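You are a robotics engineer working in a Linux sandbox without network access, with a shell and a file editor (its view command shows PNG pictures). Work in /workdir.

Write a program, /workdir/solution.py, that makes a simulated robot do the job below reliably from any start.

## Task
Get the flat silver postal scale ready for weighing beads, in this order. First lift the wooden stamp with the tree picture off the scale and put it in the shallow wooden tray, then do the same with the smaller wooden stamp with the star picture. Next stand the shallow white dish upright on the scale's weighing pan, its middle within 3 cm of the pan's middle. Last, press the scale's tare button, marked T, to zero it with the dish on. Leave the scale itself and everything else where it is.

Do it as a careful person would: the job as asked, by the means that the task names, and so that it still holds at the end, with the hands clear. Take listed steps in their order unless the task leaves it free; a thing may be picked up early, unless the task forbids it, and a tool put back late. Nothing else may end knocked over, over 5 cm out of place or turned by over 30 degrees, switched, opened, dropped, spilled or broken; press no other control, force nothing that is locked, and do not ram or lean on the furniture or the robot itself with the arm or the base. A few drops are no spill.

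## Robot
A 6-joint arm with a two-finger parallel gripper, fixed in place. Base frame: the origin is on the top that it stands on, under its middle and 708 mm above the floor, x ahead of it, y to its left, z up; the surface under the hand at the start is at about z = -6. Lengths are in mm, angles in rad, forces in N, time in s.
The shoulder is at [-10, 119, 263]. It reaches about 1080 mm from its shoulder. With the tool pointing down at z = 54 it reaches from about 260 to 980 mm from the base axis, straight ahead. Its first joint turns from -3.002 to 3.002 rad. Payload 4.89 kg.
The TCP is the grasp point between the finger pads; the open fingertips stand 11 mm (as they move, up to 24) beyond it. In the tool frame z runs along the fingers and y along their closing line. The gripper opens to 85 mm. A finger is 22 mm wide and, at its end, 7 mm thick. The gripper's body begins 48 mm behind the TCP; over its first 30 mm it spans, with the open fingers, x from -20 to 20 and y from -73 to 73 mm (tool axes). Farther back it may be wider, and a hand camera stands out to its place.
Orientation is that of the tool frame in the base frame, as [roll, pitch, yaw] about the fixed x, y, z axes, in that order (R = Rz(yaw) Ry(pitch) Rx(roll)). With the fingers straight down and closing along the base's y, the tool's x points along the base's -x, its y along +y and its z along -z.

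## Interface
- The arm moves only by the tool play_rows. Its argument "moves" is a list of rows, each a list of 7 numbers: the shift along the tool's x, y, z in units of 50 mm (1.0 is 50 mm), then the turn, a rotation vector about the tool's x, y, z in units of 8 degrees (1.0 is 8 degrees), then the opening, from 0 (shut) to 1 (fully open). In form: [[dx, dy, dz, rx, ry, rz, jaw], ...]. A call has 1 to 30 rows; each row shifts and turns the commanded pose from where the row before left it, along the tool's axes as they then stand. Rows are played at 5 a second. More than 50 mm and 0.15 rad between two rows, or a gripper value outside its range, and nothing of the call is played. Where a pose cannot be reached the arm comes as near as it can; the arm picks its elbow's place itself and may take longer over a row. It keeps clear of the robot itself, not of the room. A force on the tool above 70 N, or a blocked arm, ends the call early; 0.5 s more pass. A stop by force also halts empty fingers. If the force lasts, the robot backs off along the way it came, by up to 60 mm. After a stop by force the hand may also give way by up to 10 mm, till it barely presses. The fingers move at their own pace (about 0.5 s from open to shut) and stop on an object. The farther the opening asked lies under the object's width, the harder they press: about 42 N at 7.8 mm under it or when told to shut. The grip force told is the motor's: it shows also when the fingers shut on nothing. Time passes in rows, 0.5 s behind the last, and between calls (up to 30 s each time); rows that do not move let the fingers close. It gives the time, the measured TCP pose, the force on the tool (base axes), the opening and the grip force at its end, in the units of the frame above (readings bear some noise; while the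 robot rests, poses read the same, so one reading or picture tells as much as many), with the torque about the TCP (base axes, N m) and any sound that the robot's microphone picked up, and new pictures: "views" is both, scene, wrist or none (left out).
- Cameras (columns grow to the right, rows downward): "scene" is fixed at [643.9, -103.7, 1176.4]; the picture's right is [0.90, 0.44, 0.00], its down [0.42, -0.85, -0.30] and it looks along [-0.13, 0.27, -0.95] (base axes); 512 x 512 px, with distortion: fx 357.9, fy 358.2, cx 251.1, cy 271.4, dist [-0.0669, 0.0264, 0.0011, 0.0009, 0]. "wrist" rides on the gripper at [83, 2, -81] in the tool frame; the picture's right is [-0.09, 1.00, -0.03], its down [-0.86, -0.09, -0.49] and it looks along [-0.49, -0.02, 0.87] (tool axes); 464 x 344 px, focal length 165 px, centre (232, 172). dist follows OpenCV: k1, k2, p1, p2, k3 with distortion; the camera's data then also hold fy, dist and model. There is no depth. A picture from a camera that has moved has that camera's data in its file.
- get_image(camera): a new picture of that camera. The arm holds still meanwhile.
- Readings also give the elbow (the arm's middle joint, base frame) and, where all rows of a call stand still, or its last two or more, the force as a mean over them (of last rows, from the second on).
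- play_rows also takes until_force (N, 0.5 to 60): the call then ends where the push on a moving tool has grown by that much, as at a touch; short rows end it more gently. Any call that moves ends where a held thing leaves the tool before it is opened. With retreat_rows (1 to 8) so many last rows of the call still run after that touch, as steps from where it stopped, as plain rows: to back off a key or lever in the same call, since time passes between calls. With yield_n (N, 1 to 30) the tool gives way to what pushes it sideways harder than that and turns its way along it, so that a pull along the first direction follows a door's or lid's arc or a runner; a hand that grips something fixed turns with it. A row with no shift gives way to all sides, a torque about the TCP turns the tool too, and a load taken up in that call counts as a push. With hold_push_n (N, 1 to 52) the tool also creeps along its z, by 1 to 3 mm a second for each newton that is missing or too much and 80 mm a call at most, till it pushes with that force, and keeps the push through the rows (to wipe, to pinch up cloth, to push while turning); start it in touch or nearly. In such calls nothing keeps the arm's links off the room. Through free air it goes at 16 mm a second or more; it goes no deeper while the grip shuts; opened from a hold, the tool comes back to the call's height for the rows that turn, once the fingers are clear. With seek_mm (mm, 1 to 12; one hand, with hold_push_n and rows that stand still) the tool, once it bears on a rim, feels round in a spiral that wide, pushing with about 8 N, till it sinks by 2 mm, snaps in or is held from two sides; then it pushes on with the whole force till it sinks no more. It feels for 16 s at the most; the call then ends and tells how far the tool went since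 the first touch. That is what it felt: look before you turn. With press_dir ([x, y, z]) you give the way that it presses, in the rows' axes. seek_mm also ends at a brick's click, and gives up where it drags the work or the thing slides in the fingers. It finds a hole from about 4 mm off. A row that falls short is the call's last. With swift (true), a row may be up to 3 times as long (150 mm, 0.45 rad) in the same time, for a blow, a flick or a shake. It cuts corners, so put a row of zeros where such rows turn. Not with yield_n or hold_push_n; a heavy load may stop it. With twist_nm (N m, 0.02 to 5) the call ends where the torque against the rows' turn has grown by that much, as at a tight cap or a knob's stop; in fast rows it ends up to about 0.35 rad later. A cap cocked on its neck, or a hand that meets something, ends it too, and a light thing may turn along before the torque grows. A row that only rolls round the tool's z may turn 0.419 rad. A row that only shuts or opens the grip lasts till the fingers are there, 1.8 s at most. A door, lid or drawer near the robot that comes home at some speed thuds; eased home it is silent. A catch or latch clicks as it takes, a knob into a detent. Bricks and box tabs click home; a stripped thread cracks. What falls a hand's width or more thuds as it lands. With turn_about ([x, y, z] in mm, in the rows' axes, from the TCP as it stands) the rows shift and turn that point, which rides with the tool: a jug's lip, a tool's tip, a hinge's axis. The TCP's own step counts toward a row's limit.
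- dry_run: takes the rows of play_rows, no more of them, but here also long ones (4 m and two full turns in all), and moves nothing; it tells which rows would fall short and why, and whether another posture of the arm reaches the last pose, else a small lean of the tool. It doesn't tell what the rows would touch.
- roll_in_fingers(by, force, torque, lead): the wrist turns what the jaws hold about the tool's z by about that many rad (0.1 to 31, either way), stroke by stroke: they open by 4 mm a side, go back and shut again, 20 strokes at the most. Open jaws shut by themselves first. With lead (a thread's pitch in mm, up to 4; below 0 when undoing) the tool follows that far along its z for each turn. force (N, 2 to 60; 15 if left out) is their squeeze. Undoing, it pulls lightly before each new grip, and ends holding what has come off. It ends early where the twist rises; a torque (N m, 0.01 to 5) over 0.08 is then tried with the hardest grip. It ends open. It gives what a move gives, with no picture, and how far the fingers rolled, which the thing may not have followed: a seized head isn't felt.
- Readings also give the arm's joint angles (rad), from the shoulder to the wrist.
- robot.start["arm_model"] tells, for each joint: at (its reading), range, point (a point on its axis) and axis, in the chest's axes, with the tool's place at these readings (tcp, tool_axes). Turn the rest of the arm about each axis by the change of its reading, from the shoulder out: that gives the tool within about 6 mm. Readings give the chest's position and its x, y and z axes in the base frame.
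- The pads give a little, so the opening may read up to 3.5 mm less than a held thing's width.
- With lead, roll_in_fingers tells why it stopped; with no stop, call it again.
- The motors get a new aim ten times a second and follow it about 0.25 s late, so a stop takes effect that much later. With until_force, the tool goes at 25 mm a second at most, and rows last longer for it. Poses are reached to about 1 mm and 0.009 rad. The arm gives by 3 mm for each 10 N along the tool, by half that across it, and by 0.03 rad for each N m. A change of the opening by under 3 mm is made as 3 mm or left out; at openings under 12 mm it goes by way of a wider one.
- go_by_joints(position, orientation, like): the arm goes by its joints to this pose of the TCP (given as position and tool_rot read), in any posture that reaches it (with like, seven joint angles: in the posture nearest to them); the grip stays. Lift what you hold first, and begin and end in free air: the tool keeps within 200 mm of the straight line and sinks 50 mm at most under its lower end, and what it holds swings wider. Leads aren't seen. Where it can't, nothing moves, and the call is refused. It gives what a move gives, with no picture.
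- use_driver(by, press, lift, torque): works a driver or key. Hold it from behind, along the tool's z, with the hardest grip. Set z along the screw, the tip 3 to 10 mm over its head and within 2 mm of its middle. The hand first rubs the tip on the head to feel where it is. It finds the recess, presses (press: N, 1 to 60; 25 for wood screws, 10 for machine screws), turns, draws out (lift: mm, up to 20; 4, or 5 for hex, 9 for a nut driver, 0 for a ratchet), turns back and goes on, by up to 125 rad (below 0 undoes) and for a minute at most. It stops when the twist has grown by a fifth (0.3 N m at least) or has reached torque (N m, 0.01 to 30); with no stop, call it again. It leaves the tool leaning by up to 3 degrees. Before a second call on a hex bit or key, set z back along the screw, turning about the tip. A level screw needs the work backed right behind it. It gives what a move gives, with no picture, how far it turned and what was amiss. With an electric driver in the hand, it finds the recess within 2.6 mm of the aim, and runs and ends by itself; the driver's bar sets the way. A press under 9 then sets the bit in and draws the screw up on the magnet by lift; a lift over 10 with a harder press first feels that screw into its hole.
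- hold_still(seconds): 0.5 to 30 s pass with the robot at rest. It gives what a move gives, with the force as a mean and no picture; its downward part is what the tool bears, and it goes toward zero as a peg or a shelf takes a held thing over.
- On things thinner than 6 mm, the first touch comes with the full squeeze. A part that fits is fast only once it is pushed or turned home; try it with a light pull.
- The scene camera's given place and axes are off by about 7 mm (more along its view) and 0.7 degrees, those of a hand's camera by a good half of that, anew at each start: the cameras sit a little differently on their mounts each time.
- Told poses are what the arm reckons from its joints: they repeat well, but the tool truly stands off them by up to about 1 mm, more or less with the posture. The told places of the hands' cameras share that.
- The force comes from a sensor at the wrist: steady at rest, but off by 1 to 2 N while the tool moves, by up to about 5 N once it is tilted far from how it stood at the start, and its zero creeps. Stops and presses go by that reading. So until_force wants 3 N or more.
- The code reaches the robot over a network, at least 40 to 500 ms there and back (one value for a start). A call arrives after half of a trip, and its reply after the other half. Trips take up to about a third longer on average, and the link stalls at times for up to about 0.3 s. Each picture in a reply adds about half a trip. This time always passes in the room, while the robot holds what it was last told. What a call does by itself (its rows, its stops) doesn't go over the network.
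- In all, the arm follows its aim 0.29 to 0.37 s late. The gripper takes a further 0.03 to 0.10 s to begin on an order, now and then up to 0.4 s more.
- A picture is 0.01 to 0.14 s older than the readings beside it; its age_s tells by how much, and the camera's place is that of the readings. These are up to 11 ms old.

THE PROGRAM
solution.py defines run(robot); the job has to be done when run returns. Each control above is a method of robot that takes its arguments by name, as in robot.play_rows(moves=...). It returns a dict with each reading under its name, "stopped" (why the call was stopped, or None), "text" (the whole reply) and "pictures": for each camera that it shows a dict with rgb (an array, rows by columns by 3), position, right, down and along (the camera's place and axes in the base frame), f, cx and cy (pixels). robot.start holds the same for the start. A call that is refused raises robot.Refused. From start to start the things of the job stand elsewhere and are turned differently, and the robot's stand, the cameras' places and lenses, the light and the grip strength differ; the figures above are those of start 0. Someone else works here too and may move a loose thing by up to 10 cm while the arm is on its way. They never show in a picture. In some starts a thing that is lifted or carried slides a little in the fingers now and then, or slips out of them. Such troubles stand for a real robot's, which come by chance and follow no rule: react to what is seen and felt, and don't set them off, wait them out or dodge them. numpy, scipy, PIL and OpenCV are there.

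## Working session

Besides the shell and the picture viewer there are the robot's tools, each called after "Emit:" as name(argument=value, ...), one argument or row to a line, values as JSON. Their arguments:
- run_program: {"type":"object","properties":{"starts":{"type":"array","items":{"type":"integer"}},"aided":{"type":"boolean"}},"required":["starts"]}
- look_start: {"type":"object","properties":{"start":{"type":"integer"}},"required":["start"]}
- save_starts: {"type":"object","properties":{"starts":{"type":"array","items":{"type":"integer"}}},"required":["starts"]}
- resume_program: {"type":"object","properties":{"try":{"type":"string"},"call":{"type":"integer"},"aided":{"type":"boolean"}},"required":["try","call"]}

Start 0 reads:
t: 0.0
position: [427.2, 370.3, 278.4]
tool_rot: [-3.141, -0.002, 3.142]
contact_force: [0.0, 0.0, 0.0]
moment: [0.0, 0.0, 0.0]
gripper_width: 85.2
gripper_force: 0.1
joint angles: [0.529, 0.113, 0.0, 1.89, 2.004, 1.569, 0.529]
elbow: [98.1, 30.1, 684.9]
chest position: [-0.0, -0.1, 263.1]
chest axes: [[1.0, 0.0002, 0.0], [-0.0002, 1.0, 0.0], [0.0, 0.0, 1.0]]
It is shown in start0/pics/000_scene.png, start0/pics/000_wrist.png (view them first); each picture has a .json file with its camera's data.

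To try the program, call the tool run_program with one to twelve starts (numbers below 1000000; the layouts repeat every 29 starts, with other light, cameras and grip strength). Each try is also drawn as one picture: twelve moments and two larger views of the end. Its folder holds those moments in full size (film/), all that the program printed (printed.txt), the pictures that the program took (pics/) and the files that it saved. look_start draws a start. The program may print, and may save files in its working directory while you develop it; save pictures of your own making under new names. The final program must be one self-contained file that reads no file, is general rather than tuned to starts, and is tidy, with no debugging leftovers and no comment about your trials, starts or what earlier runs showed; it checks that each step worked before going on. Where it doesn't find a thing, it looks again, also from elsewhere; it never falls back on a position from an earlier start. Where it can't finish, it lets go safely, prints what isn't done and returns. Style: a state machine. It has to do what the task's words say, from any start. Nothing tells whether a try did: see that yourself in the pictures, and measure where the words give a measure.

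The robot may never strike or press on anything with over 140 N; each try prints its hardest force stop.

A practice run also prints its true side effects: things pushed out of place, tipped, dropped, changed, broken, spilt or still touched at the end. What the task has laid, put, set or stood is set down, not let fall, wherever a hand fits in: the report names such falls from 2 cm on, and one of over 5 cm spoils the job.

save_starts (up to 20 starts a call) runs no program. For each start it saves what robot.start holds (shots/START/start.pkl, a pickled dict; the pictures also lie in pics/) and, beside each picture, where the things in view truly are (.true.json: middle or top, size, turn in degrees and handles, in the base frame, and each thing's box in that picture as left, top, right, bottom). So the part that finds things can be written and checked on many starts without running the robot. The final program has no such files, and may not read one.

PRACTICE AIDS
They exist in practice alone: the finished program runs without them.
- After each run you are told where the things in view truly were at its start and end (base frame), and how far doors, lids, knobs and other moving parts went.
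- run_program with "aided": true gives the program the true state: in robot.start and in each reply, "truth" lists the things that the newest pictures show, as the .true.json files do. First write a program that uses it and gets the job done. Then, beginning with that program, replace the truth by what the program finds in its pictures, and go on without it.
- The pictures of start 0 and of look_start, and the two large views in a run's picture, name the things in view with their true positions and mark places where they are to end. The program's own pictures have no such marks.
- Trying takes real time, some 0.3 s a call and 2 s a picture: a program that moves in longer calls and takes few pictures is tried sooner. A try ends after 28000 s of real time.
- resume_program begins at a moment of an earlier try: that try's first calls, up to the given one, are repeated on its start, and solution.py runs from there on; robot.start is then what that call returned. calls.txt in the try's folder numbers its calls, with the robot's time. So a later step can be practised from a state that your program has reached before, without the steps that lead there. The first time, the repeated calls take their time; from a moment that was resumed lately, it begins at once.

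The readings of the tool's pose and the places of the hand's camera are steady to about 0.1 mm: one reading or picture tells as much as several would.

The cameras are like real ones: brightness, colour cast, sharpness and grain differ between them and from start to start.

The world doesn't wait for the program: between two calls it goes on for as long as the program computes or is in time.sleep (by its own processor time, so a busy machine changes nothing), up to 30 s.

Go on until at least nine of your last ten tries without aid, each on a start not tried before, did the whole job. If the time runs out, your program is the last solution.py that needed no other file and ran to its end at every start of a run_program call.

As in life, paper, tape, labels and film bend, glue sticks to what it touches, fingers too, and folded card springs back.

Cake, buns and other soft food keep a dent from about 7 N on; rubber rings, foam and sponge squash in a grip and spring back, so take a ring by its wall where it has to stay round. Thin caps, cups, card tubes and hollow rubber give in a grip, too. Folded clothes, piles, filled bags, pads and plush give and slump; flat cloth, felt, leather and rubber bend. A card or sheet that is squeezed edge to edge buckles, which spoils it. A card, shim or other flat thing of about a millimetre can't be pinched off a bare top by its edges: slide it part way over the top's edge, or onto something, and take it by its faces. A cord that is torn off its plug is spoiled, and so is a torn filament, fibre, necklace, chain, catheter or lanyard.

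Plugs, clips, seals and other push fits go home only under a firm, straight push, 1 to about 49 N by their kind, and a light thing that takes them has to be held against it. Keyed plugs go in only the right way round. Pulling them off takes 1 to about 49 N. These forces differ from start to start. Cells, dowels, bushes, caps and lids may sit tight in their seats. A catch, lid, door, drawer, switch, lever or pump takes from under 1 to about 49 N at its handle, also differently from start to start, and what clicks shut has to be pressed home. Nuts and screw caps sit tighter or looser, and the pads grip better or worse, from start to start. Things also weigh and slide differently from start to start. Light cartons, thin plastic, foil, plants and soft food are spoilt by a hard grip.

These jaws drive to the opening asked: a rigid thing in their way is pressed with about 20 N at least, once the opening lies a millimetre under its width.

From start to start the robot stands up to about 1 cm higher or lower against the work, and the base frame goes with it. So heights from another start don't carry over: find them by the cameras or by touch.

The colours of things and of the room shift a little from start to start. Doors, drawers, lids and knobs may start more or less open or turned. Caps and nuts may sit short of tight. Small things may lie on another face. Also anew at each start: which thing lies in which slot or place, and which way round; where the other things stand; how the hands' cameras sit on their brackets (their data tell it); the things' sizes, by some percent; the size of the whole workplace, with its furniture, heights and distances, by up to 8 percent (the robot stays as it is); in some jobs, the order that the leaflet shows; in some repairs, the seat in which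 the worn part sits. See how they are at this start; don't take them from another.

```bash
cd /workdir; ls -laR . | head -50; cat start0/pics/*.json; nproc; python3 -c "import cv2,scipy,numpy;print(cv2.__version__,scipy.__version__,numpy.__version__)"; pip list 2>/dev/null
```

```text
.:
total 16
drwxr-xr-x  4 agent agent 4096 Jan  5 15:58 .
drwxr-xr-x 22 root  root  4096 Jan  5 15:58 ..
drwxr-xr-x  2 agent agent 4096 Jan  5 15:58 pics
drwxr-xr-x  3 agent agent 4096 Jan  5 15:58 start0

./pics:
total 8
drwxr-xr-x 2 agent agent 4096 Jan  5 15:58 .
drwxr-xr-x 4 agent agent 4096 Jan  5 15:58 ..

./start0:
total 12
drwxr-xr-x 3 agent agent 4096 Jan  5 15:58 .
drwxr-xr-x 4 agent agent 4096 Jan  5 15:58 ..
drwxr-xr-x 2 agent agent 4096 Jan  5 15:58 pics

./start0/pics:
total 656
drwxr-xr-x 2 agent agent   4096 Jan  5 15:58 .
drwxr-xr-x 3 agent agent   4096 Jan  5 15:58 ..
-rw-r--r-- 1 agent agent    272 Jan  1  1970 000_scene.json
-rw-r--r-- 1 agent agent 390595 Jan  1  1970 000_scene.png
-rw-r--r-- 1 agent agent    193 Jan  1  1970 000_wrist.json
-rw-r--r-- 1 agent agent 261051 Jan  1  1970 000_wrist.png
{"position": [643.9, -103.7, 1176.4], "right": [0.8965, 0.4429, 0.0], "down": [0.4223, -0.8547, -0.302], "along": [-0.1338, 0.2708, -0.9533], "f": 357.9, "cx": 251.1, "cy": 271.4, "fy": 358.2, "dist": [-0.0669, 0.0264, 0.0011, 0.0009, 0], "model": "radial", "age_s": 0.08}{"position": [345.0, 372.2, 360.2], "right": [0.0937, 0.9952, 0.0274], "down": [0.8643, -0.095, 0.494], "along": [0.4942, -0.0226, -0.869], "f": 165.2, "cx": 232.0, "cy": 172.0, "age_s": 0.046}2
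4.12.0 1.16.1 2.3.5
```

View /workdir/start0/pics/000_scene.png

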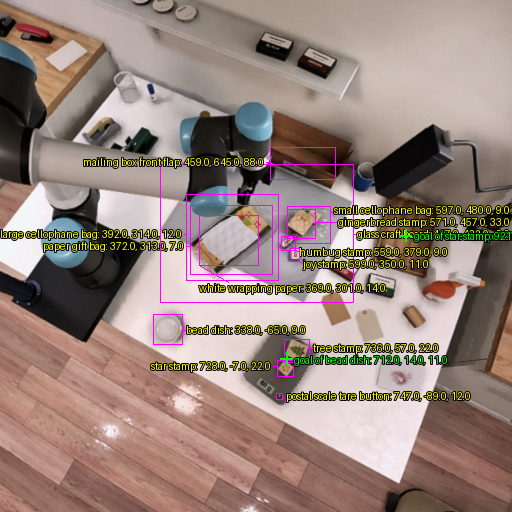

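View /workdir/start0/pics/000_wrist.png

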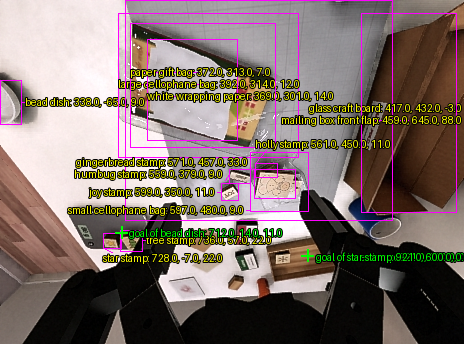

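Emit:
save_starts(
  starts=[0,1,2,3,4,5,6,7,8,9,10,11,12,13,14,15,16,17,18,19],
)

```text
shots/0: start.pkl, pics/000_scene.true.json, pics/000_wrist.true.json
shots/1: start.pkl, pics/000_scene.true.json, pics/000_wrist.true.json
shots/2: start.pkl, pics/000_scene.true.json, pics/000_wrist.true.json
shots/3: start.pkl, pics/000_scene.true.json, pics/000_wrist.true.json
shots/4: start.pkl, pics/000_scene.true.json, pics/000_wrist.true.json
shots/5: start.pkl, pics/000_scene.true.json, pics/000_wrist.true.json
shots/6: start.pkl, pics/000_scene.true.json, pics/000_wrist.true.json
shots/7: start.pkl, pics/000_scene.true.json, pics/000_wrist.true.json
shots/8: start.pkl, pics/000_scene.true.json, pics/000_wrist.true.json
shots/9: start.pkl, pics/000_scene.true.json, pics/000_wrist.true.json
shots/10: start.pkl, pics/000_scene.true.json, pics/000_wrist.true.json
shots/11: start.pkl, pics/000_scene.true.json, pics/000_wrist.true.json
shots/12: start.pkl, pics/000_scene.true.json, pics/000_wrist.true.json
shots/13: start.pkl, pics/000_scene.true.json, pics/000_wrist.true.json
shots/14: start.pkl, pics/000_scene.true.json, pics/000_wrist.true.json
shots/15: start.pkl, pics/000_scene.true.json, pics/000_wrist.true.json
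shots/16: start.pkl, pics/000_scene.true.json, pics/000_wrist.true.json
shots/17: start.pkl, pics/000_scene.true.json, pics/000_wrist.true.json
shots/18: start.pkl, pics/000_scene.true.json, pics/000_wrist.true.json
shots/19: start.pkl, pics/000_scene.true.json, pics/000_wrist.true.json
```

```bash
cd /workdir; ls -R shots | head -30; cat shots/0/pics/*scene*.true.json; python3 -c "
import pickle
d=pickle.load(open('shots/0/start.pkl','rb'))
for k,v in d.items():
    if k!='pictures': print(k,v)
for k,v in d['pictures'].items(): print(k,{a:b for a,b in v.items() if a!='rgb'})
"
```

```text
shots:
0
1
10
11
12
13
14
15
16
17
18
19
2
3
4
5
6
7
8
9

shots/0:
pics
start.pkl

shots/0/pics:
000_scene.json
000_scene.png
000_scene.true.json
{"time_s": 0.0, "things": [{"name": "tree stamp", "centre": [736.0, 57.0, 22.0], "size": [53.0, 59.0, 22.0], "yaw": 93.0, "tilt": 0, "foot_top_z": [11.0, 33.0], "box": [284, 339, 309, 362]}, {"name": "wooden stamp tray", "top": [921.0, 600.0, 0.0], "size": [262.0, 170.0], "yaw": 99.0}, {"name": "star stamp", "centre": [728.0, -7.0, 22.0], "size": [35.0, 35.0, 22.0], "yaw": 166.0, "tilt": 0, "foot_top_z": [11.0, 33.0], "box": [277, 360, 293, 376]}, {"name": "bead dish", "centre": [338.0, -65.0, 9.0], "size": [92.0, 90.0, 29.0], "yaw": 92.0, "tilt": 0, "foot_top_z": [-6.0, 23.0], "box": [153, 314, 182, 344]}, {"name": "postal scale pan", "top": [712.0, 14.0, 11.0], "size": [135.0, 129.0], "yaw": -9.0}, {"name": "postal scale tare button", "centre": [747.0, -89.0, 12.0], "handles": [[747.0, -89.0, 13.0]], "moves": "slides", "axis": [0.0, 0.0, -1.0], "now": -0.0, "shut_open": [0.0, 2.0], "box": [276, 393, 282, 399]}, {"name": "large cellophane bag", "centre": [392.0, 314.0, 12.0], "corners": [[370.0, 505.0, 10.0], [243.0, 211.0, 7.0], [395.0, 147.0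, 4.0], [498.0, 427.0, 11.0]], "top_z": 26.0, "box": [186, 194, 278, 280]}, {"name": "white wrapping paper", "centre": [369.0, 301.0, 14.0], "corners": [[342.0, 388.0, 13.0], [280.0, 252.0, 13.0], [400.0, 208.0, 13.0], [462.0, 350.0, 13.0]], "top_z": 16.0, "box": [199, 215, 258, 265]}, {"name": "paper gift bag", "centre": [372.0, 313.0, 7.0], "corners": [[356.0, 459.0, 9.0], [258.0, 228.0, 5.0], [391.0, 171.0, 5.0], [486.0, 404.0, 9.0]], "top_z": 15.0, "box": [190, 205, 272, 274]}, {"name": "glass craft board", "centre": [417.0, 432.0, -3.0], "size": [563.0, 422.0, 6.0], "yaw": -1.0, "tilt": 0, "foot_top_z": [-6.0, 0.0], "box": [160, 164, 353, 302]}, {"name": "gingerbread stamp", "centre": [571.0, 457.0, 33.0], "size": [79.0, 65.0, 22.0], "yaw": -101.0, "tilt": 0, "foot_top_z": [22.0, 44.0], "box": [287, 209, 315, 238]}, {"name": "humbug stamp", "centre": [559.0, 379.0, 9.0], "size": [48.0, 18.0, 22.0], "yaw": -113.0, "tilt": 90, "foot_top_z": [0.0, 17.0], "box": [281, 236, 295, 250]}, {"name": "holly stamp", "centre": [561.0, 450.0, 11.0], "size": [49.0, 46.0, 22.0], "yaw": -61.0, "tilt": 0, "foot_top_z": [0.0, 22.0]}, {"name": "joy stamp", "centre": [599.0, 350.0, 11.0], "size": [37.0, 26.0, 22.0], "yaw": -63.0, "tilt": 0, "foot_top_z": [0.0, 22.0], "box": [290, 248, 299, 261]}, {"name": "small cellophane bag", "centre": [597.0, 480.0, 9.0], "corners": [[642.0, 564.0, 4.0], [511.0, 519.0, 4.0], [547.0, 407.0, 9.0], [683.0, 444.0, 4.0]], "top_z": 23.0, "box": [287, 206, 330, 243]}, {"name": "mailing box front flap", "centre": [459.0, 645.0, 88.0], "handles": [[458.0, 634.0, 109.0]], "moves": "turns", "axis": [1.0, -0.02, 0.0], "pivot": [459.0, 657.0, 63.0], "now": 116.0, "shut_open": [0.0, 116.0], "box": [270, 147, 335, 179]}]}stopped None
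text t: 0.0
position: [427.2, 370.3, 278.4]
tool_rot: [-3.141, -0.002, 3.142]
contact_force: [0.0, 0.0, 0.0]
moment: [0.0, 0.0, 0.0]
gripper_width: 85.2
gripper_force: 0.1
joint angles: [0.529, 0.113, 0.0, 1.89, 2.004, 1.569, 0.529]
elbow: [98.1, 30.1, 684.9]
chest position: [-0.0, -0.1, 263.1]
chest axes: [[1.0, 0.0002, 0.0], [-0.0002, 1.0, 0.0], [0.0, 0.0, 1.0]]
t 0.0
position [427.2, 370.3, 278.4]
tool_rot [-3.141, -0.002, 3.142]
contact_force [0.0, 0.0, 0.0]
moment [0.0, 0.0, 0.0]
gripper_width 85.2
gripper_force 0.1
joint angles [0.529, 0.113, 0.0, 1.89, 2.004, 1.569, 0.529]
elbow [98.1, 30.1, 684.9]
chest position [-0.0, -0.1, 263.1]
chest axes [[1.0, 0.0002, 0.0], [-0.0002, 1.0, 0.0], [0.0, 0.0, 1.0]]
arm_model {'at': [0.52883, 0.11345, 0.0, 1.89089, 2.00346, 1.5694, 0.52901], 'range': [[-2.96706, 2.96706], [-1.65806, 1.95477], [0.0, 0.0], [0.03491, 2.86234], [-1.15192, 4.76475], [-2.96706, 2.96706], [-3.05433, 3.05433]], 'point': [[60.0, 0.0, 0.0], [-9.6, 119.1, 0.0], [-9.6, 119.1, 0.0], [98.0, 30.3, 422.3], [405.2, 209.8, 257.6], [341.1, 319.5, 257.6], [427.3, 370.0, 157.5]], 'axis': [[0.0, 0.0, 1.0], [-0.5045, 0.8634, 0.0], [0.0, 0.0, 0.0], [-0.5045, 0.8634, 0.0], [0.5045, -0.8634, 0.0], [-0.8634, -0.5045, 0.0009], [-0.0015, 0.0008, -1.0]], 'slides': [False, False, False, False, False, False, False], 'tcp': [427.1, 370.1, 15.5], 'tool_axes': [[-1.0, 0.0002, 0.0015], [0.0002, 1.0, 0.0008], [-0.0015, 0.0008, -1.0]]}
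scene {'position': array([ 643.9, -103.7, 1176.4]), 'right': array([0.8965, 0.4429, 0.    ]), 'down': array([ 0.4223, -0.8547, -0.302 ]), 'along': array([-0.1338,  0.2708, -0.9533]), 'f': 357.9, 'cx': 251.1, 'cy': 271.4, 'fy': 358.2, 'dist': array([-0.0669,  0.0264,  0.0011,  0.0009,  0.    ]), 'model': 'radial', 'age_s': 0.08}
wrist {'position': array([345. , 372.2, 360.2]), 'right': array([0.0937, 0.9952, 0.0274]), 'down': array([ 0.8643, -0.095 ,  0.494 ]), 'along': array([ 0.4942, -0.0226, -0.869 ]), 'f': 165.2, 'cx': 232.0, 'cy': 172.0, 'age_s': 0.046}
```

Emit:
save_starts(
  starts=[20,21,22,23,24,25,26,27,28,29,30,31,32,33,34,35,36,37,38,39],
)

```text
shots/20: start.pkl, pics/000_scene.true.json, pics/000_wrist.true.json
shots/21: start.pkl, pics/000_scene.true.json, pics/000_wrist.true.json
shots/22: start.pkl, pics/000_scene.true.json, pics/000_wrist.true.json
shots/23: start.pkl, pics/000_scene.true.json, pics/000_wrist.true.json
shots/24: start.pkl, pics/000_scene.true.json, pics/000_wrist.true.json
shots/25: start.pkl, pics/000_scene.true.json, pics/000_wrist.true.json
shots/26: start.pkl, pics/000_scene.true.json, pics/000_wrist.true.json
shots/27: start.pkl, pics/000_scene.true.json, pics/000_wrist.true.json
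shots/28: start.pkl, pics/000_scene.true.json, pics/000_wrist.true.json
shots/29: start.pkl, pics/000_scene.true.json, pics/000_wrist.true.json
shots/30: start.pkl, pics/000_scene.true.json, pics/000_wrist.true.json
shots/31: start.pkl, pics/000_scene.true.json, pics/000_wrist.true.json
shots/32: start.pkl, pics/000_scene.true.json, pics/000_wrist.true.json
shots/33: start.pkl, pics/000_scene.true.json, pics/000_wrist.true.json
shots/34: start.pkl, pics/000_scene.true.json, pics/000_wrist.true.json
shots/35: start.pkl, pics/000_scene.true.json, pics/000_wrist.true.json
shots/36: start.pkl, pics/000_scene.true.json, pics/000_wrist.true.json
shots/37: start.pkl, pics/000_scene.true.json, pics/000_wrist.true.json
shots/38: start.pkl, pics/000_scene.true.json, pics/000_wrist.true.json
shots/39: start.pkl, pics/000_scene.true.json, pics/000_wrist.true.json
```

```bash
cd /workdir; mkdir -p v; cat > common.py <<'E'
import pickle,json,glob,os,numpy as np,cv2
def load(s): return pickle.load(open(f'/workdir/shots/{s}/start.pkl','rb'))
def truth(s):
    T={}
    for c in ('wrist','scene'):
        for t in json.load(open(f'/workdir/shots/{s}/pics/000_{c}.true.json'))['things']: T[t['name']]=t
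    return T
def starts(): return sorted(int(x) for x in os.listdir('/workdir/shots'))
def save(n,rgb): cv2.imwrite('/workdir/v/'+n+'.png',np.ascontiguousarray(rgb[...,::-1]) if rgb.ndim==3 else rgb)
def grid(ims,n):
    ims=list(ims)
    while len(ims)%n: ims.append(np.zeros_like(ims[0]))
    return np.vstack([np.hstack(ims[i:i+n]) for i in range(0,len(ims),n)])
E
python3 -c "
from common import *
for s in starts():
    T=truth(s);d=load(s)
    print(s,d['position'],d['tool_rot'],d['pictures']['scene']['position'],d['pictures']['scene']['f'],d['pictures']['wrist']['f'])
    for n in ['tree stamp','star stamp','bead dish','postal scale pan','postal scale tare button','wooden stamp tray']:
        t=T.get(n)
        print('   ',n,t and {k:v for k,v in t.items() if k in('centre','top','size','yaw','tilt','foot_top_z')})
save('a',grid([load(s)['pictures']['scene']['rgb'] for s in range(9)],3))
save('b',cv2.resize(load(0)['pictures']['scene']['rgb'],None,fx=2.5,fy=2.5,interpolation=cv2.INTER_CUBIC))
" | head -85
```

```text
0 [427.2, 370.3, 278.4] [-3.141, -0.002, 3.142] [ 643.9 -103.7 1176.4] 357.9 165.2
    tree stamp {'centre': [736.0, 57.0, 22.0], 'size': [53.0, 59.0, 22.0], 'yaw': 93.0, 'tilt': 0, 'foot_top_z': [11.0, 33.0]}
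    star stamp {'centre': [728.0, -7.0, 22.0], 'size': [35.0, 35.0, 22.0], 'yaw': 166.0, 'tilt': 0, 'foot_top_z': [11.0, 33.0]}
    bead dish {'centre': [338.0, -65.0, 9.0], 'size': [92.0, 90.0, 29.0], 'yaw': 92.0, 'tilt': 0, 'foot_top_z': [-6.0, 23.0]}
    postal scale pan {'top': [712.0, 14.0, 11.0], 'size': [135.0, 129.0], 'yaw': -9.0}
    postal scale tare button {'centre': [747.0, -89.0, 12.0]}
    wooden stamp tray {'top': [921.0, 600.0, 0.0], 'size': [262.0, 170.0], 'yaw': 99.0}
1 [572.3, -96.5, 284.1] [3.142, 0.0, -3.14] [ 594.8 -224.9 1296.1] 365.3 146.0
    tree stamp {'centre': [449.0, -450.0, 27.0], 'size': [59.0, 66.0, 24.0], 'yaw': 40.0, 'tilt': 0, 'foot_top_z': [15.0, 39.0]}
    star stamp {'centre': [537.0, -470.0, 27.0], 'size': [39.0, 39.0, 24.0], 'yaw': 86.0, 'tilt': 0, 'foot_top_z': [15.0, 39.0]}
    bead dish {'centre': [188.0, -250.0, 12.0], 'size': [103.0, 100.0, 32.0], 'yaw': -54.0, 'tilt': 0, 'foot_top_z': [-4.0, 28.0]}
    postal scale pan {'top': [513.0, -442.0, 15.0], 'size': [150.0, 144.0], 'yaw': -39.0}
    postal scale tare button {'centre': [491.0, -561.0, 16.0]}
    wooden stamp tray {'top': [1108.0, -139.0, 2.0], 'size': [292.0, 189.0], 'yaw': -58.0}
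2 [105.3, -441.1, 266.4] [-3.142, 0.0, -3.142] [ 577.5 -599.1 1225.6] 398.9 157.9
    tree stamp {'centre': [446.0, -408.0, 27.0], 'size': [58.0, 66.0, 24.0], 'yaw': -20.0, 'tilt': 0, 'foot_top_z': [15.0, 40.0]}
    star stamp {'centre': [561.0, -393.0, 27.0], 'size': [39.0, 39.0, 24.0], 'yaw': 132.0, 'tilt': 0, 'foot_top_z': [15.0, 40.0]}
    bead dish {'centre': [294.0, -353.0, 13.0], 'size': [103.0, 100.0, 32.0], 'yaw': 59.0, 'tilt': 0, 'foot_top_z': [-3.0, 29.0]}
    postal scale pan {'top': [493.0, -415.0, 15.0], 'size': [150.0, 144.0], 'yaw': -57.0}
    postal scale tare button {'centre': [435.0, -521.0, 16.0]}
    wooden stamp tray {'top': [1103.0, -112.0, 3.0], 'size': [291.0, 189.0], 'yaw': 36.0}
3 [277.8, -541.9, 295.9] [3.142, 0.0, 3.141] [ 349.9 -329.6 1203.8] 526.1 165.0
    tree stamp {'centre': [536.0, -258.0, 22.0], 'size': [53.0, 59.0, 22.0], 'yaw': -49.0, 'tilt': 0, 'foot_top_z': [11.0, 33.0]}
    star stamp {'centre': [490.0, -359.0, 22.0], 'size': [35.0, 35.0, 22.0], 'yaw': -76.0, 'tilt': 0, 'foot_top_z': [11.0, 33.0]}
    bead dish {'centre': [301.0, -227.0, 9.0], 'size': [93.0, 90.0, 29.0], 'yaw': -24.0, 'tilt': 0, 'foot_top_z': [-6.0, 23.0]}
    postal scale pan {'top': [490.0, -299.0, 11.0], 'size': [135.0, 130.0], 'yaw': -45.0}
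    postal scale tare button {'centre': [457.0, -403.0, 12.0]}
    wooden stamp tray {'top': [977.0, 56.0, 0.0], 'size': [263.0, 171.0], 'yaw': -134.0}
4 [503.6, 138.3, 310.6] [3.142, -0.002, -3.141] [ 745.9   36.9 1184. ] 348.5 136.1
    tree stamp {'centre': [553.0, -1.0, 26.0], 'size': [60.0, 68.0, 25.0], 'yaw': -51.0, 'tilt': 0, 'foot_top_z': [13.0, 38.0]}
    star stamp {'centre': [655.0, 18.0, 26.0], 'size': [40.0, 40.0, 25.0], 'yaw': 59.0, 'tilt': 0, 'foot_top_z': [13.0, 38.0]}
    bead dish {'centre': [343.0, -54.0, 10.0], 'size': [106.0, 103.0, 33.0], 'yaw': -157.0, 'tilt': 0, 'foot_top_z': [-6.0, 27.0]}
    postal scale pan {'top': [574.0, 60.0, 13.0], 'size': [155.0, 148.0], 'yaw': 23.0}
    postal scale tare button {'centre': [671.0, -19.0, 14.0]}
    wooden stamp tray {'top': [753.0, 752.0, 0.0], 'size': [301.0, 195.0], 'yaw': -82.0}
5 [440.1, -364.6, 242.4] [-3.142, 0.0, 3.141] [ 787.8 -254.8 1199.3] 383.9 164.9
    tree stamp {'centre': [558.0, -371.0, 28.0], 'size': [53.0, 60.0, 22.0], 'yaw': -145.0, 'tilt': 0, 'foot_top_z': [17.0, 39.0]}
    star stamp {'centre': [450.0, -407.0, 28.0], 'size': [35.0, 35.0, 22.0], 'yaw': 3.0, 'tilt': 0, 'foot_top_z': [17.0, 39.0]}
    bead dish {'centre': [257.0, -197.0, 15.0], 'size': [93.0, 91.0, 29.0], 'yaw': 158.0, 'tilt': 0, 'foot_top_z': [0.0, 29.0]}
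    postal scale pan {'top': [482.0, -372.0, 17.0], 'size': [136.0, 131.0], 'yaw': -52.0}
    postal scale tare button {'centre': [437.0, -472.0, 18.0]}
    wooden stamp tray {'top': [1019.0, -70.0, 5.0], 'size': [265.0, 172.0], 'yaw': 50.0}
6 [188.1, -522.0, 304.7] [-3.142, 0.0, 3.138] [ 123.6 -200.8 1219.8] 373.2 158.1
    tree stamp {'centre': [406.0, -321.0, 24.0], 'size': [54.0, 60.0, 22.0], 'yaw': -60.0, 'tilt': 0, 'foot_top_z': [13.0, 35.0]}
    star stamp {'centre': [422.0, -417.0, 24.0], 'size': [36.0, 36.0, 22.0], 'yaw': 176.0, 'tilt': 0, 'foot_top_z': [13.0, 35.0]}
    bead dish {'centre': [166.0, -285.0, 11.0], 'size': [94.0, 92.0, 30.0], 'yaw': 126.0, 'tilt': 0, 'foot_top_z': [-4.0, 26.0]}
    postal scale pan {'top': [428.0, -346.0, 13.0], 'size': [137.0, 132.0], 'yaw': -48.0}
    postal scale tare button None
    wooden stamp tray {'top': [1039.0, -21.0, 2.0], 'size': [267.0, 173.0], 'yaw': -40.0}
7 [627.3, -99.6, 301.9] [3.138, -0.002, 3.14] [ 591.8 -427.4 1273.4] 325.2 143.5
    tree stamp {'centre': [577.0, -336.0, 31.0], 'size': [59.0, 66.0, 25.0], 'yaw': 173.0, 'tilt': 0, 'foot_top_z': [18.0, 43.0]}
    star stamp {'centre': [562.0, -461.0, 31.0], 'size': [39.0, 39.0, 25.0], 'yaw': -165.0, 'tilt': 0, 'foot_top_z': [18.0, 43.0]}
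    bead dish {'centre': [286.0, -159.0, 16.0], 'size': [103.0, 101.0, 32.0], 'yaw': 121.0, 'tilt': 0, 'foot_top_z': [0.0, 32.0]}
    postal scale pan {'top': [546.0, -376.0, 18.0], 'size': [151.0, 145.0], 'yaw': -36.0}
    postal scale tare button {'centre': [530.0, -497.0, 20.0]}
    wooden stamp tray {'top': [1197.0, -7.0, 6.0], 'size': [293.0, 190.0], 'yaw': -40.0}
8 [323.6, -336.8, 228.5] [-3.14, 0.0, -3.138] [ 787.5 -165.  1243.7] 348.0 164.8
    tree stamp {'centre': [324.0, -377.0, 29.0], 'size': [59.0, 67.0, 25.0], 'yaw': -126.0, 'tilt': 0, 'foot_top_z': [16.0, 41.0]}
    star stamp {'centre': [390.0, -452.0, 29.0], 'size': [40.0, 40.0, 25.0], 'yaw': 29.0, 'tilt': 0, 'foot_top_z': [16.0, 41.0]}
    bead dish {'centre': [183.0, -309.0, 14.0], 'size': [104.0, 101.0, 33.0], 'yaw': 1.0, 'tilt': 0, 'foot_top_z': [-2.0, 30.0]}
    postal scale pan {'top': [364.0, -419.0, 16.0], 'size': [152.0, 146.0], 'yaw': -61.0}
    postal scale tare button {'centre': [297.0, -522.0, 17.0]}
    wooden stamp tray {'top': [1024.0, -158.0, 4.0], 'size': [295.0, 191.0], 'yaw': -136.0}
9 [252.9, -499.5, 286.4] [-3.142, 0.0, -3.141] [ 627.2 -341.4 1264. ] 379.5 132.2
    tree stamp {'centre': [493.0, -384.0, 30.0], 'size': [60.0, 68.0, 25.0], 'yaw': -91.0, 'tilt': 0, 'foot_top_z': [18.0, 43.0]}
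    star stamp {'centre': [391.0, -424.0, 30.0], 'size': [40.0, 40.0, 25.0], 'yaw': 94.0, 'tilt': 0, 'foot_top_z': [18.0, 43.0]}
    bead dish {'centre': [168.0, -285.0, 15.0], 'size': [106.0, 103.0, 33.0], 'yaw': -121.0, 'tilt': 0, 'foot_top_z': [-1.0, 32.0]}
    postal scale pan {'top': [429.0, -355.0, 18.0], 'size': [154.0, 148.0], 'yaw': -60.0}
    postal scale tare button {'centre': [364.0, -461.0, 19.0]}
    wooden stamp tray {'top': [1051.0, -32.0, 5.0], 'size': [300.0, 194.0], 'yaw': -136.0}
10 [210.2, -587.6, 265.4] [3.14, 0.0, 3.141] [ 458.1 -417.5 1339.5] 398.1 130.2
    tree stamp {'centre': [558.0, -398.0, 24.0], 'size': [60.0, 67.0, 25.0], 'yaw': 27.0, 'tilt': 0, 'foot_top_z': [12.0, 37.0]}
    star stamp {'centre': [524.0, -493.0, 24.0], 'size': [40.0, 40.0, 25.0], 'yaw': 82.0, 'tilt': 0, 'foot_top_z': [12.0, 37.0]}
    bead dish {'centre': [240.0, -278.0, 10.0], 'size': [105.0, 102.0, 33.0], 'yaw': -86.0, 'tilt': 0, 'foot_top_z': [-7.0, 26.0]}
    postal scale pan {'top': [571.0, -419.0, 12.0], 'size': [153.0, 147.0], 'yaw': -55.0}
    postal scale tare button {'centre': [515.0, -530.0, 13.0]}
    wooden stamp tray {'top': [1159.0, -64.0, -1.0], 'size': [298.0, 193.0], 'yaw': 137.0}
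11 [498.4, -69.7, 288.5] [3.142, -0.001, 3.141] [ 287.7 -205.  1198.7] 343.2 136.4
    tree stamp {'centre': [580.0, -388.0, 20.0], 'size': [54.0, 61.0, 23.0], 'yaw': -18.0, 'tilt': 0, 'foot_top_z': [9.0, 31.0]}
    star stamp {'centre': [475.0, -459.0, 20.0], 'size': [36.0, 36.0, 23.0], 'yaw': 11.0, 'tilt': 0, 'foot_top_z': [9.0, 31.0]}
    bead dish {'centre': [233.0, -279.0, 7.0], 'size': [95.0, 92.0, 30.0], 'yaw': 162.0, 'tilt': 0, 'foot_top_z': [-8.0, 21.0]}
    postal scale pan {'top': [521.0, -408.0, 9.0], 'size': [138.0, 132.0], 'yaw': -44.0}
    postal scale tare button {'centre': [490.0, -515.0, 10.0]}
    wooden stamp tray {'top': [1118.0, -113.0, -3.0], 'size': [268.0, 174.0], 'yaw': -45.0}
12 [542.2, -306.7, 292.8] [3.141, 0.0, -3.141] [ 799.2  -18.7 1269.6] 357.2 146.6Traceback (most recent call last):
  File "<string>", line 8, in <module>
    print('   ',n,t and {k:v for k,v in t.items() if k in('centre','top','size','yaw','tilt','foot_top_z')})
    ~~~~~^^^^^^^^^^^^^^^^^^^^^^^^^^^^^^^^^^^^^^^^^^^^^^^^^^^^^^^^^^^^^^^^^^^^^^^^^^^^^^^^^^^^^^^^^^^^^^^^^^^
BrokenPipeError: [Errno 32] Broken pipe
```

View /workdir/v/a.png

```text
The path /workdir/v/a.png does not exist. Please provide a valid path.
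```

View /workdir/v/b.png

```text
The path /workdir/v/b.png does not exist. Please provide a valid path.
```

```bash
cd /workdir; python3 -c "
from common import *
save('a',grid([load(s)['pictures']['scene']['rgb'] for s in range(9)],3))
save('b',cv2.resize(load(0)['pictures']['scene']['rgb'],None,fx=2.5,fy=2.5,interpolation=cv2.INTER_CUBIC))
for s in starts():
    T=truth(s);d=load(s)
    g=lambda n,k: T[n][k] if n in T else None
    tr=g('wooden stamp tray','top');p=g('postal scale pan','top');di=g('bead dish','centre')
    print(s,'tray',tr,g('wooden stamp tray','yaw'),g('wooden stamp tray','size'),tr and int(np.hypot(*tr[:2])),'pan',p,g('postal scale pan','yaw'),'dish',di,di and int(np.hypot(*di[:2])),g('bead dish','tilt'),g('tree stamp','tilt'),g('star stamp','tilt'),int(d['pictures']['wrist']['f']),d['pictures']['wrist']['rgb'].shape[:2])
"
```

```text
0 tray [921.0, 600.0, 0.0] 99.0 [262.0, 170.0] 1099 pan [712.0, 14.0, 11.0] -9.0 dish [338.0, -65.0, 9.0] 344 0 0 0 165 (344, 464)
1 tray [1108.0, -139.0, 2.0] -58.0 [292.0, 189.0] 1116 pan [513.0, -442.0, 15.0] -39.0 dish [188.0, -250.0, 12.0] 312 0 0 0 146 (344, 464)
2 tray [1103.0, -112.0, 3.0] 36.0 [291.0, 189.0] 1108 pan [493.0, -415.0, 15.0] -57.0 dish [294.0, -353.0, 13.0] 459 0 0 0 157 (344, 464)
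3 tray [977.0, 56.0, 0.0] -134.0 [263.0, 171.0] 978 pan [490.0, -299.0, 11.0] -45.0 dish [301.0, -227.0, 9.0] 377 0 0 0 165 (344, 464)
4 tray [753.0, 752.0, 0.0] -82.0 [301.0, 195.0] 1064 pan [574.0, 60.0, 13.0] 23.0 dish [343.0, -54.0, 10.0] 347 0 0 0 136 (344, 464)
5 tray [1019.0, -70.0, 5.0] 50.0 [265.0, 172.0] 1021 pan [482.0, -372.0, 17.0] -52.0 dish [257.0, -197.0, 15.0] 323 0 0 0 164 (344, 464)
6 tray [1039.0, -21.0, 2.0] -40.0 [267.0, 173.0] 1039 pan [428.0, -346.0, 13.0] -48.0 dish [166.0, -285.0, 11.0] 329 0 0 0 158 (344, 464)
7 tray [1197.0, -7.0, 6.0] -40.0 [293.0, 190.0] 1197 pan [546.0, -376.0, 18.0] -36.0 dish [286.0, -159.0, 16.0] 327 0 0 0 143 (344, 464)
8 tray [1024.0, -158.0, 4.0] -136.0 [295.0, 191.0] 1036 pan [364.0, -419.0, 16.0] -61.0 dish [183.0, -309.0, 14.0] 359 0 0 0 164 (344, 464)
9 tray [1051.0, -32.0, 5.0] -136.0 [300.0, 194.0] 1051 pan [429.0, -355.0, 18.0] -60.0 dish [168.0, -285.0, 15.0] 330 0 0 0 132 (344, 464)
10 tray [1159.0, -64.0, -1.0] 137.0 [298.0, 193.0] 1160 pan [571.0, -419.0, 12.0] -55.0 dish [240.0, -278.0, 10.0] 367 0 0 0 130 (344, 464)
11 tray [1118.0, -113.0, -3.0] -45.0 [268.0, 174.0] 1123 pan [521.0, -408.0, 9.0] -44.0 dish [233.0, -279.0, 7.0] 363 0 0 0 136 (344, 464)
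12 tray [1128.0, -43.0, -4.0] -61.0 [265.0, 171.0] 1128 pan [592.0, -361.0, 7.0] -49.0 dish [277.0, -183.0, 5.0] 331 0 0 0 146 (344, 464)
13 tray [1087.0, -247.0, 4.0] -33.0 [297.0, 193.0] 1114 pan [463.0, -491.0, 16.0] -34.0 dish [300.0, -396.0, 14.0] 496 0 0 0 139 (344, 464)
14 tray [1027.0, -21.0, -3.0] -134.0 [292.0, 189.0] 1027 pan [450.0, -327.0, 9.0] -32.0 dish [266.0, -283.0, 7.0] 388 0 0 0 143 (344, 464)
15 tray [799.0, 808.0, 6.0] -77.0 [303.0, 197.0] 1136 pan [498.0, 89.0, 19.0] 8.0 dish [341.0, 18.0, 16.0] 341 0 0 0 156 (344, 464)
16 tray [1127.0, -146.0, 2.0] -55.0 [269.0, 174.0] 1136 pan [499.0, -409.0, 13.0] -46.0 dish [310.0, -199.0, 11.0] 368 0 0 0 132 (344, 464)
17 tray [1006.0, -208.0, 2.0] -61.0 [263.0, 170.0] 1027 pan [444.0, -442.0, 13.0] -33.0 dish [336.0, -334.0, 11.0] 473 0 0 0 149 (344, 464)
18 tray [1186.0, 21.0, 2.0] 41.0 [303.0, 196.0] 1186 pan [582.0, -386.0, 15.0] -48.0 dish [240.0, -280.0, 12.0] 368 0 0 0 151 (344, 464)
19 tray [967.0, 665.0, 2.0] -102.0 [295.0, 191.0] 1173 pan [769.0, 26.0, 15.0] 14.0 dish [333.0, -118.0, 12.0] 353 0 0 0 163 (344, 464)
20 tray [836.0, 625.0, -2.0] -9.0 [273.0, 177.0] 1043 pan [494.0, 34.0, 10.0] -12.0 dish [207.0, 117.0, 7.0] 237 0 0 0 144 (344, 464)
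21 tray [1066.0, -136.0, -3.0] 140.0 [276.0, 179.0] 1074 pan [529.0, -426.0, 9.0] -60.0 dish [154.0, -196.0, 6.0] 249 0 0 0 157 (344, 464)
22 tray [1104.0, 404.0, 2.0] -9.0 [306.0, 198.0] 1175 pan [884.0, -245.0, 15.0] -22.0 dish [441.0, -244.0, 13.0] 504 0 0 0 159 (344, 464)
23 tray [1177.0, -193.0, 1.0] -50.0 [270.0, 175.0] 1192 pan [582.0, -496.0, 13.0] -56.0 dish [357.0, -209.0, 10.0] 413 0 0 0 139 (344, 464)
24 tray [934.0, 584.0, 0.0] 65.0 [268.0, 173.0] 1101 pan [698.0, -15.0, 11.0] -24.0 dish [360.0, 55.0, 9.0] 364 0 0 0 155 (344, 464)
25 tray [1062.0, -145.0, 3.0] -47.0 [266.0, 172.0] 1071 pan [472.0, -400.0, 15.0] -61.0 dish [275.0, -313.0, 13.0] 416 0 0 0 160 (344, 464)
26 tray [1111.0, -102.0, 4.0] 47.0 [296.0, 192.0] 1115 pan [510.0, -472.0, 17.0] -60.0 dish [300.0, -245.0, 15.0] 387 0 0 0 151 (344, 464)
27 tray [1063.0, -109.0, 0.0] 45.0 [262.0, 170.0] 1068 pan [457.0, -396.0, 11.0] -61.0 dish [240.0, -270.0, 9.0] 361 0 0 0 133 (344, 464)
28 tray [1067.0, -23.0, 2.0] -24.0 [265.0, 171.0] 1067 pan [495.0, -325.0, 13.0] -36.0 dish [238.0, -241.0, 11.0] 338 0 0 0 152 (344, 464)
29 tray [921.0, 600.0, 0.0] 99.0 [262.0, 170.0] 1099 pan [712.0, 14.0, 11.0] -9.0 dish [338.0, -65.0, 9.0] 344 0 0 0 136 (344, 464)
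30 tray [1108.0, -139.0, 2.0] -58.0 [292.0, 189.0] 1116 pan [513.0, -442.0, 15.0] -39.0 dish [188.0, -250.0, 12.0] 312 0 0 0 147 (344, 464)
31 tray [1103.0, -112.0, 3.0] 36.0 [291.0, 189.0] 1108 pan [493.0, -415.0, 15.0] -57.0 dish [294.0, -353.0, 13.0] 459 0 0 0 144 (344, 464)
32 tray [977.0, 56.0, 0.0] -134.0 [263.0, 171.0] 978 pan [490.0, -299.0, 11.0] -45.0 dish [301.0, -227.0, 9.0] 377 0 0 0 140 (344, 464)
33 tray [753.0, 752.0, 0.0] -82.0 [301.0, 195.0] 1064 pan [574.0, 60.0, 13.0] 23.0 dish [343.0, -54.0, 10.0] 347 0 0 0 130 (344, 464)
34 tray [1019.0, -70.0, 5.0] 50.0 [265.0, 172.0] 1021 pan [482.0, -372.0, 17.0] -52.0 dish [257.0, -197.0, 15.0] 323 0 0 0 159 (344, 464)
35 tray [1039.0, -21.0, 2.0] -40.0 [267.0, 173.0] 1039 pan [428.0, -346.0, 13.0] -48.0 dish [166.0, -285.0, 11.0] 329 0 0 0 164 (344, 464)
36 tray [1197.0, -7.0, 6.0] -40.0 [293.0, 190.0] 1197 pan [546.0, -376.0, 18.0] -36.0 dish [286.0, -159.0, 16.0] 327 0 0 0 161 (344, 464)
37 tray [1024.0, -158.0, 4.0] -136.0 [295.0, 191.0] 1036 pan [364.0, -419.0, 16.0] -61.0 dish [183.0, -309.0, 14.0] 359 0 0 0 159 (344, 464)
38 tray [1051.0, -32.0, 5.0] -136.0 [300.0, 194.0] 1051 pan [429.0, -355.0, 18.0] -60.0 dish [168.0, -285.0, 15.0] 330 0 0 0 135 (344, 464)
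39 tray [1159.0, -64.0, -1.0] 137.0 [298.0, 193.0] 1160 pan [571.0, -419.0, 12.0] -55.0 dish [240.0, -278.0, 10.0] 367 0 0 0 154 (344, 464)
```

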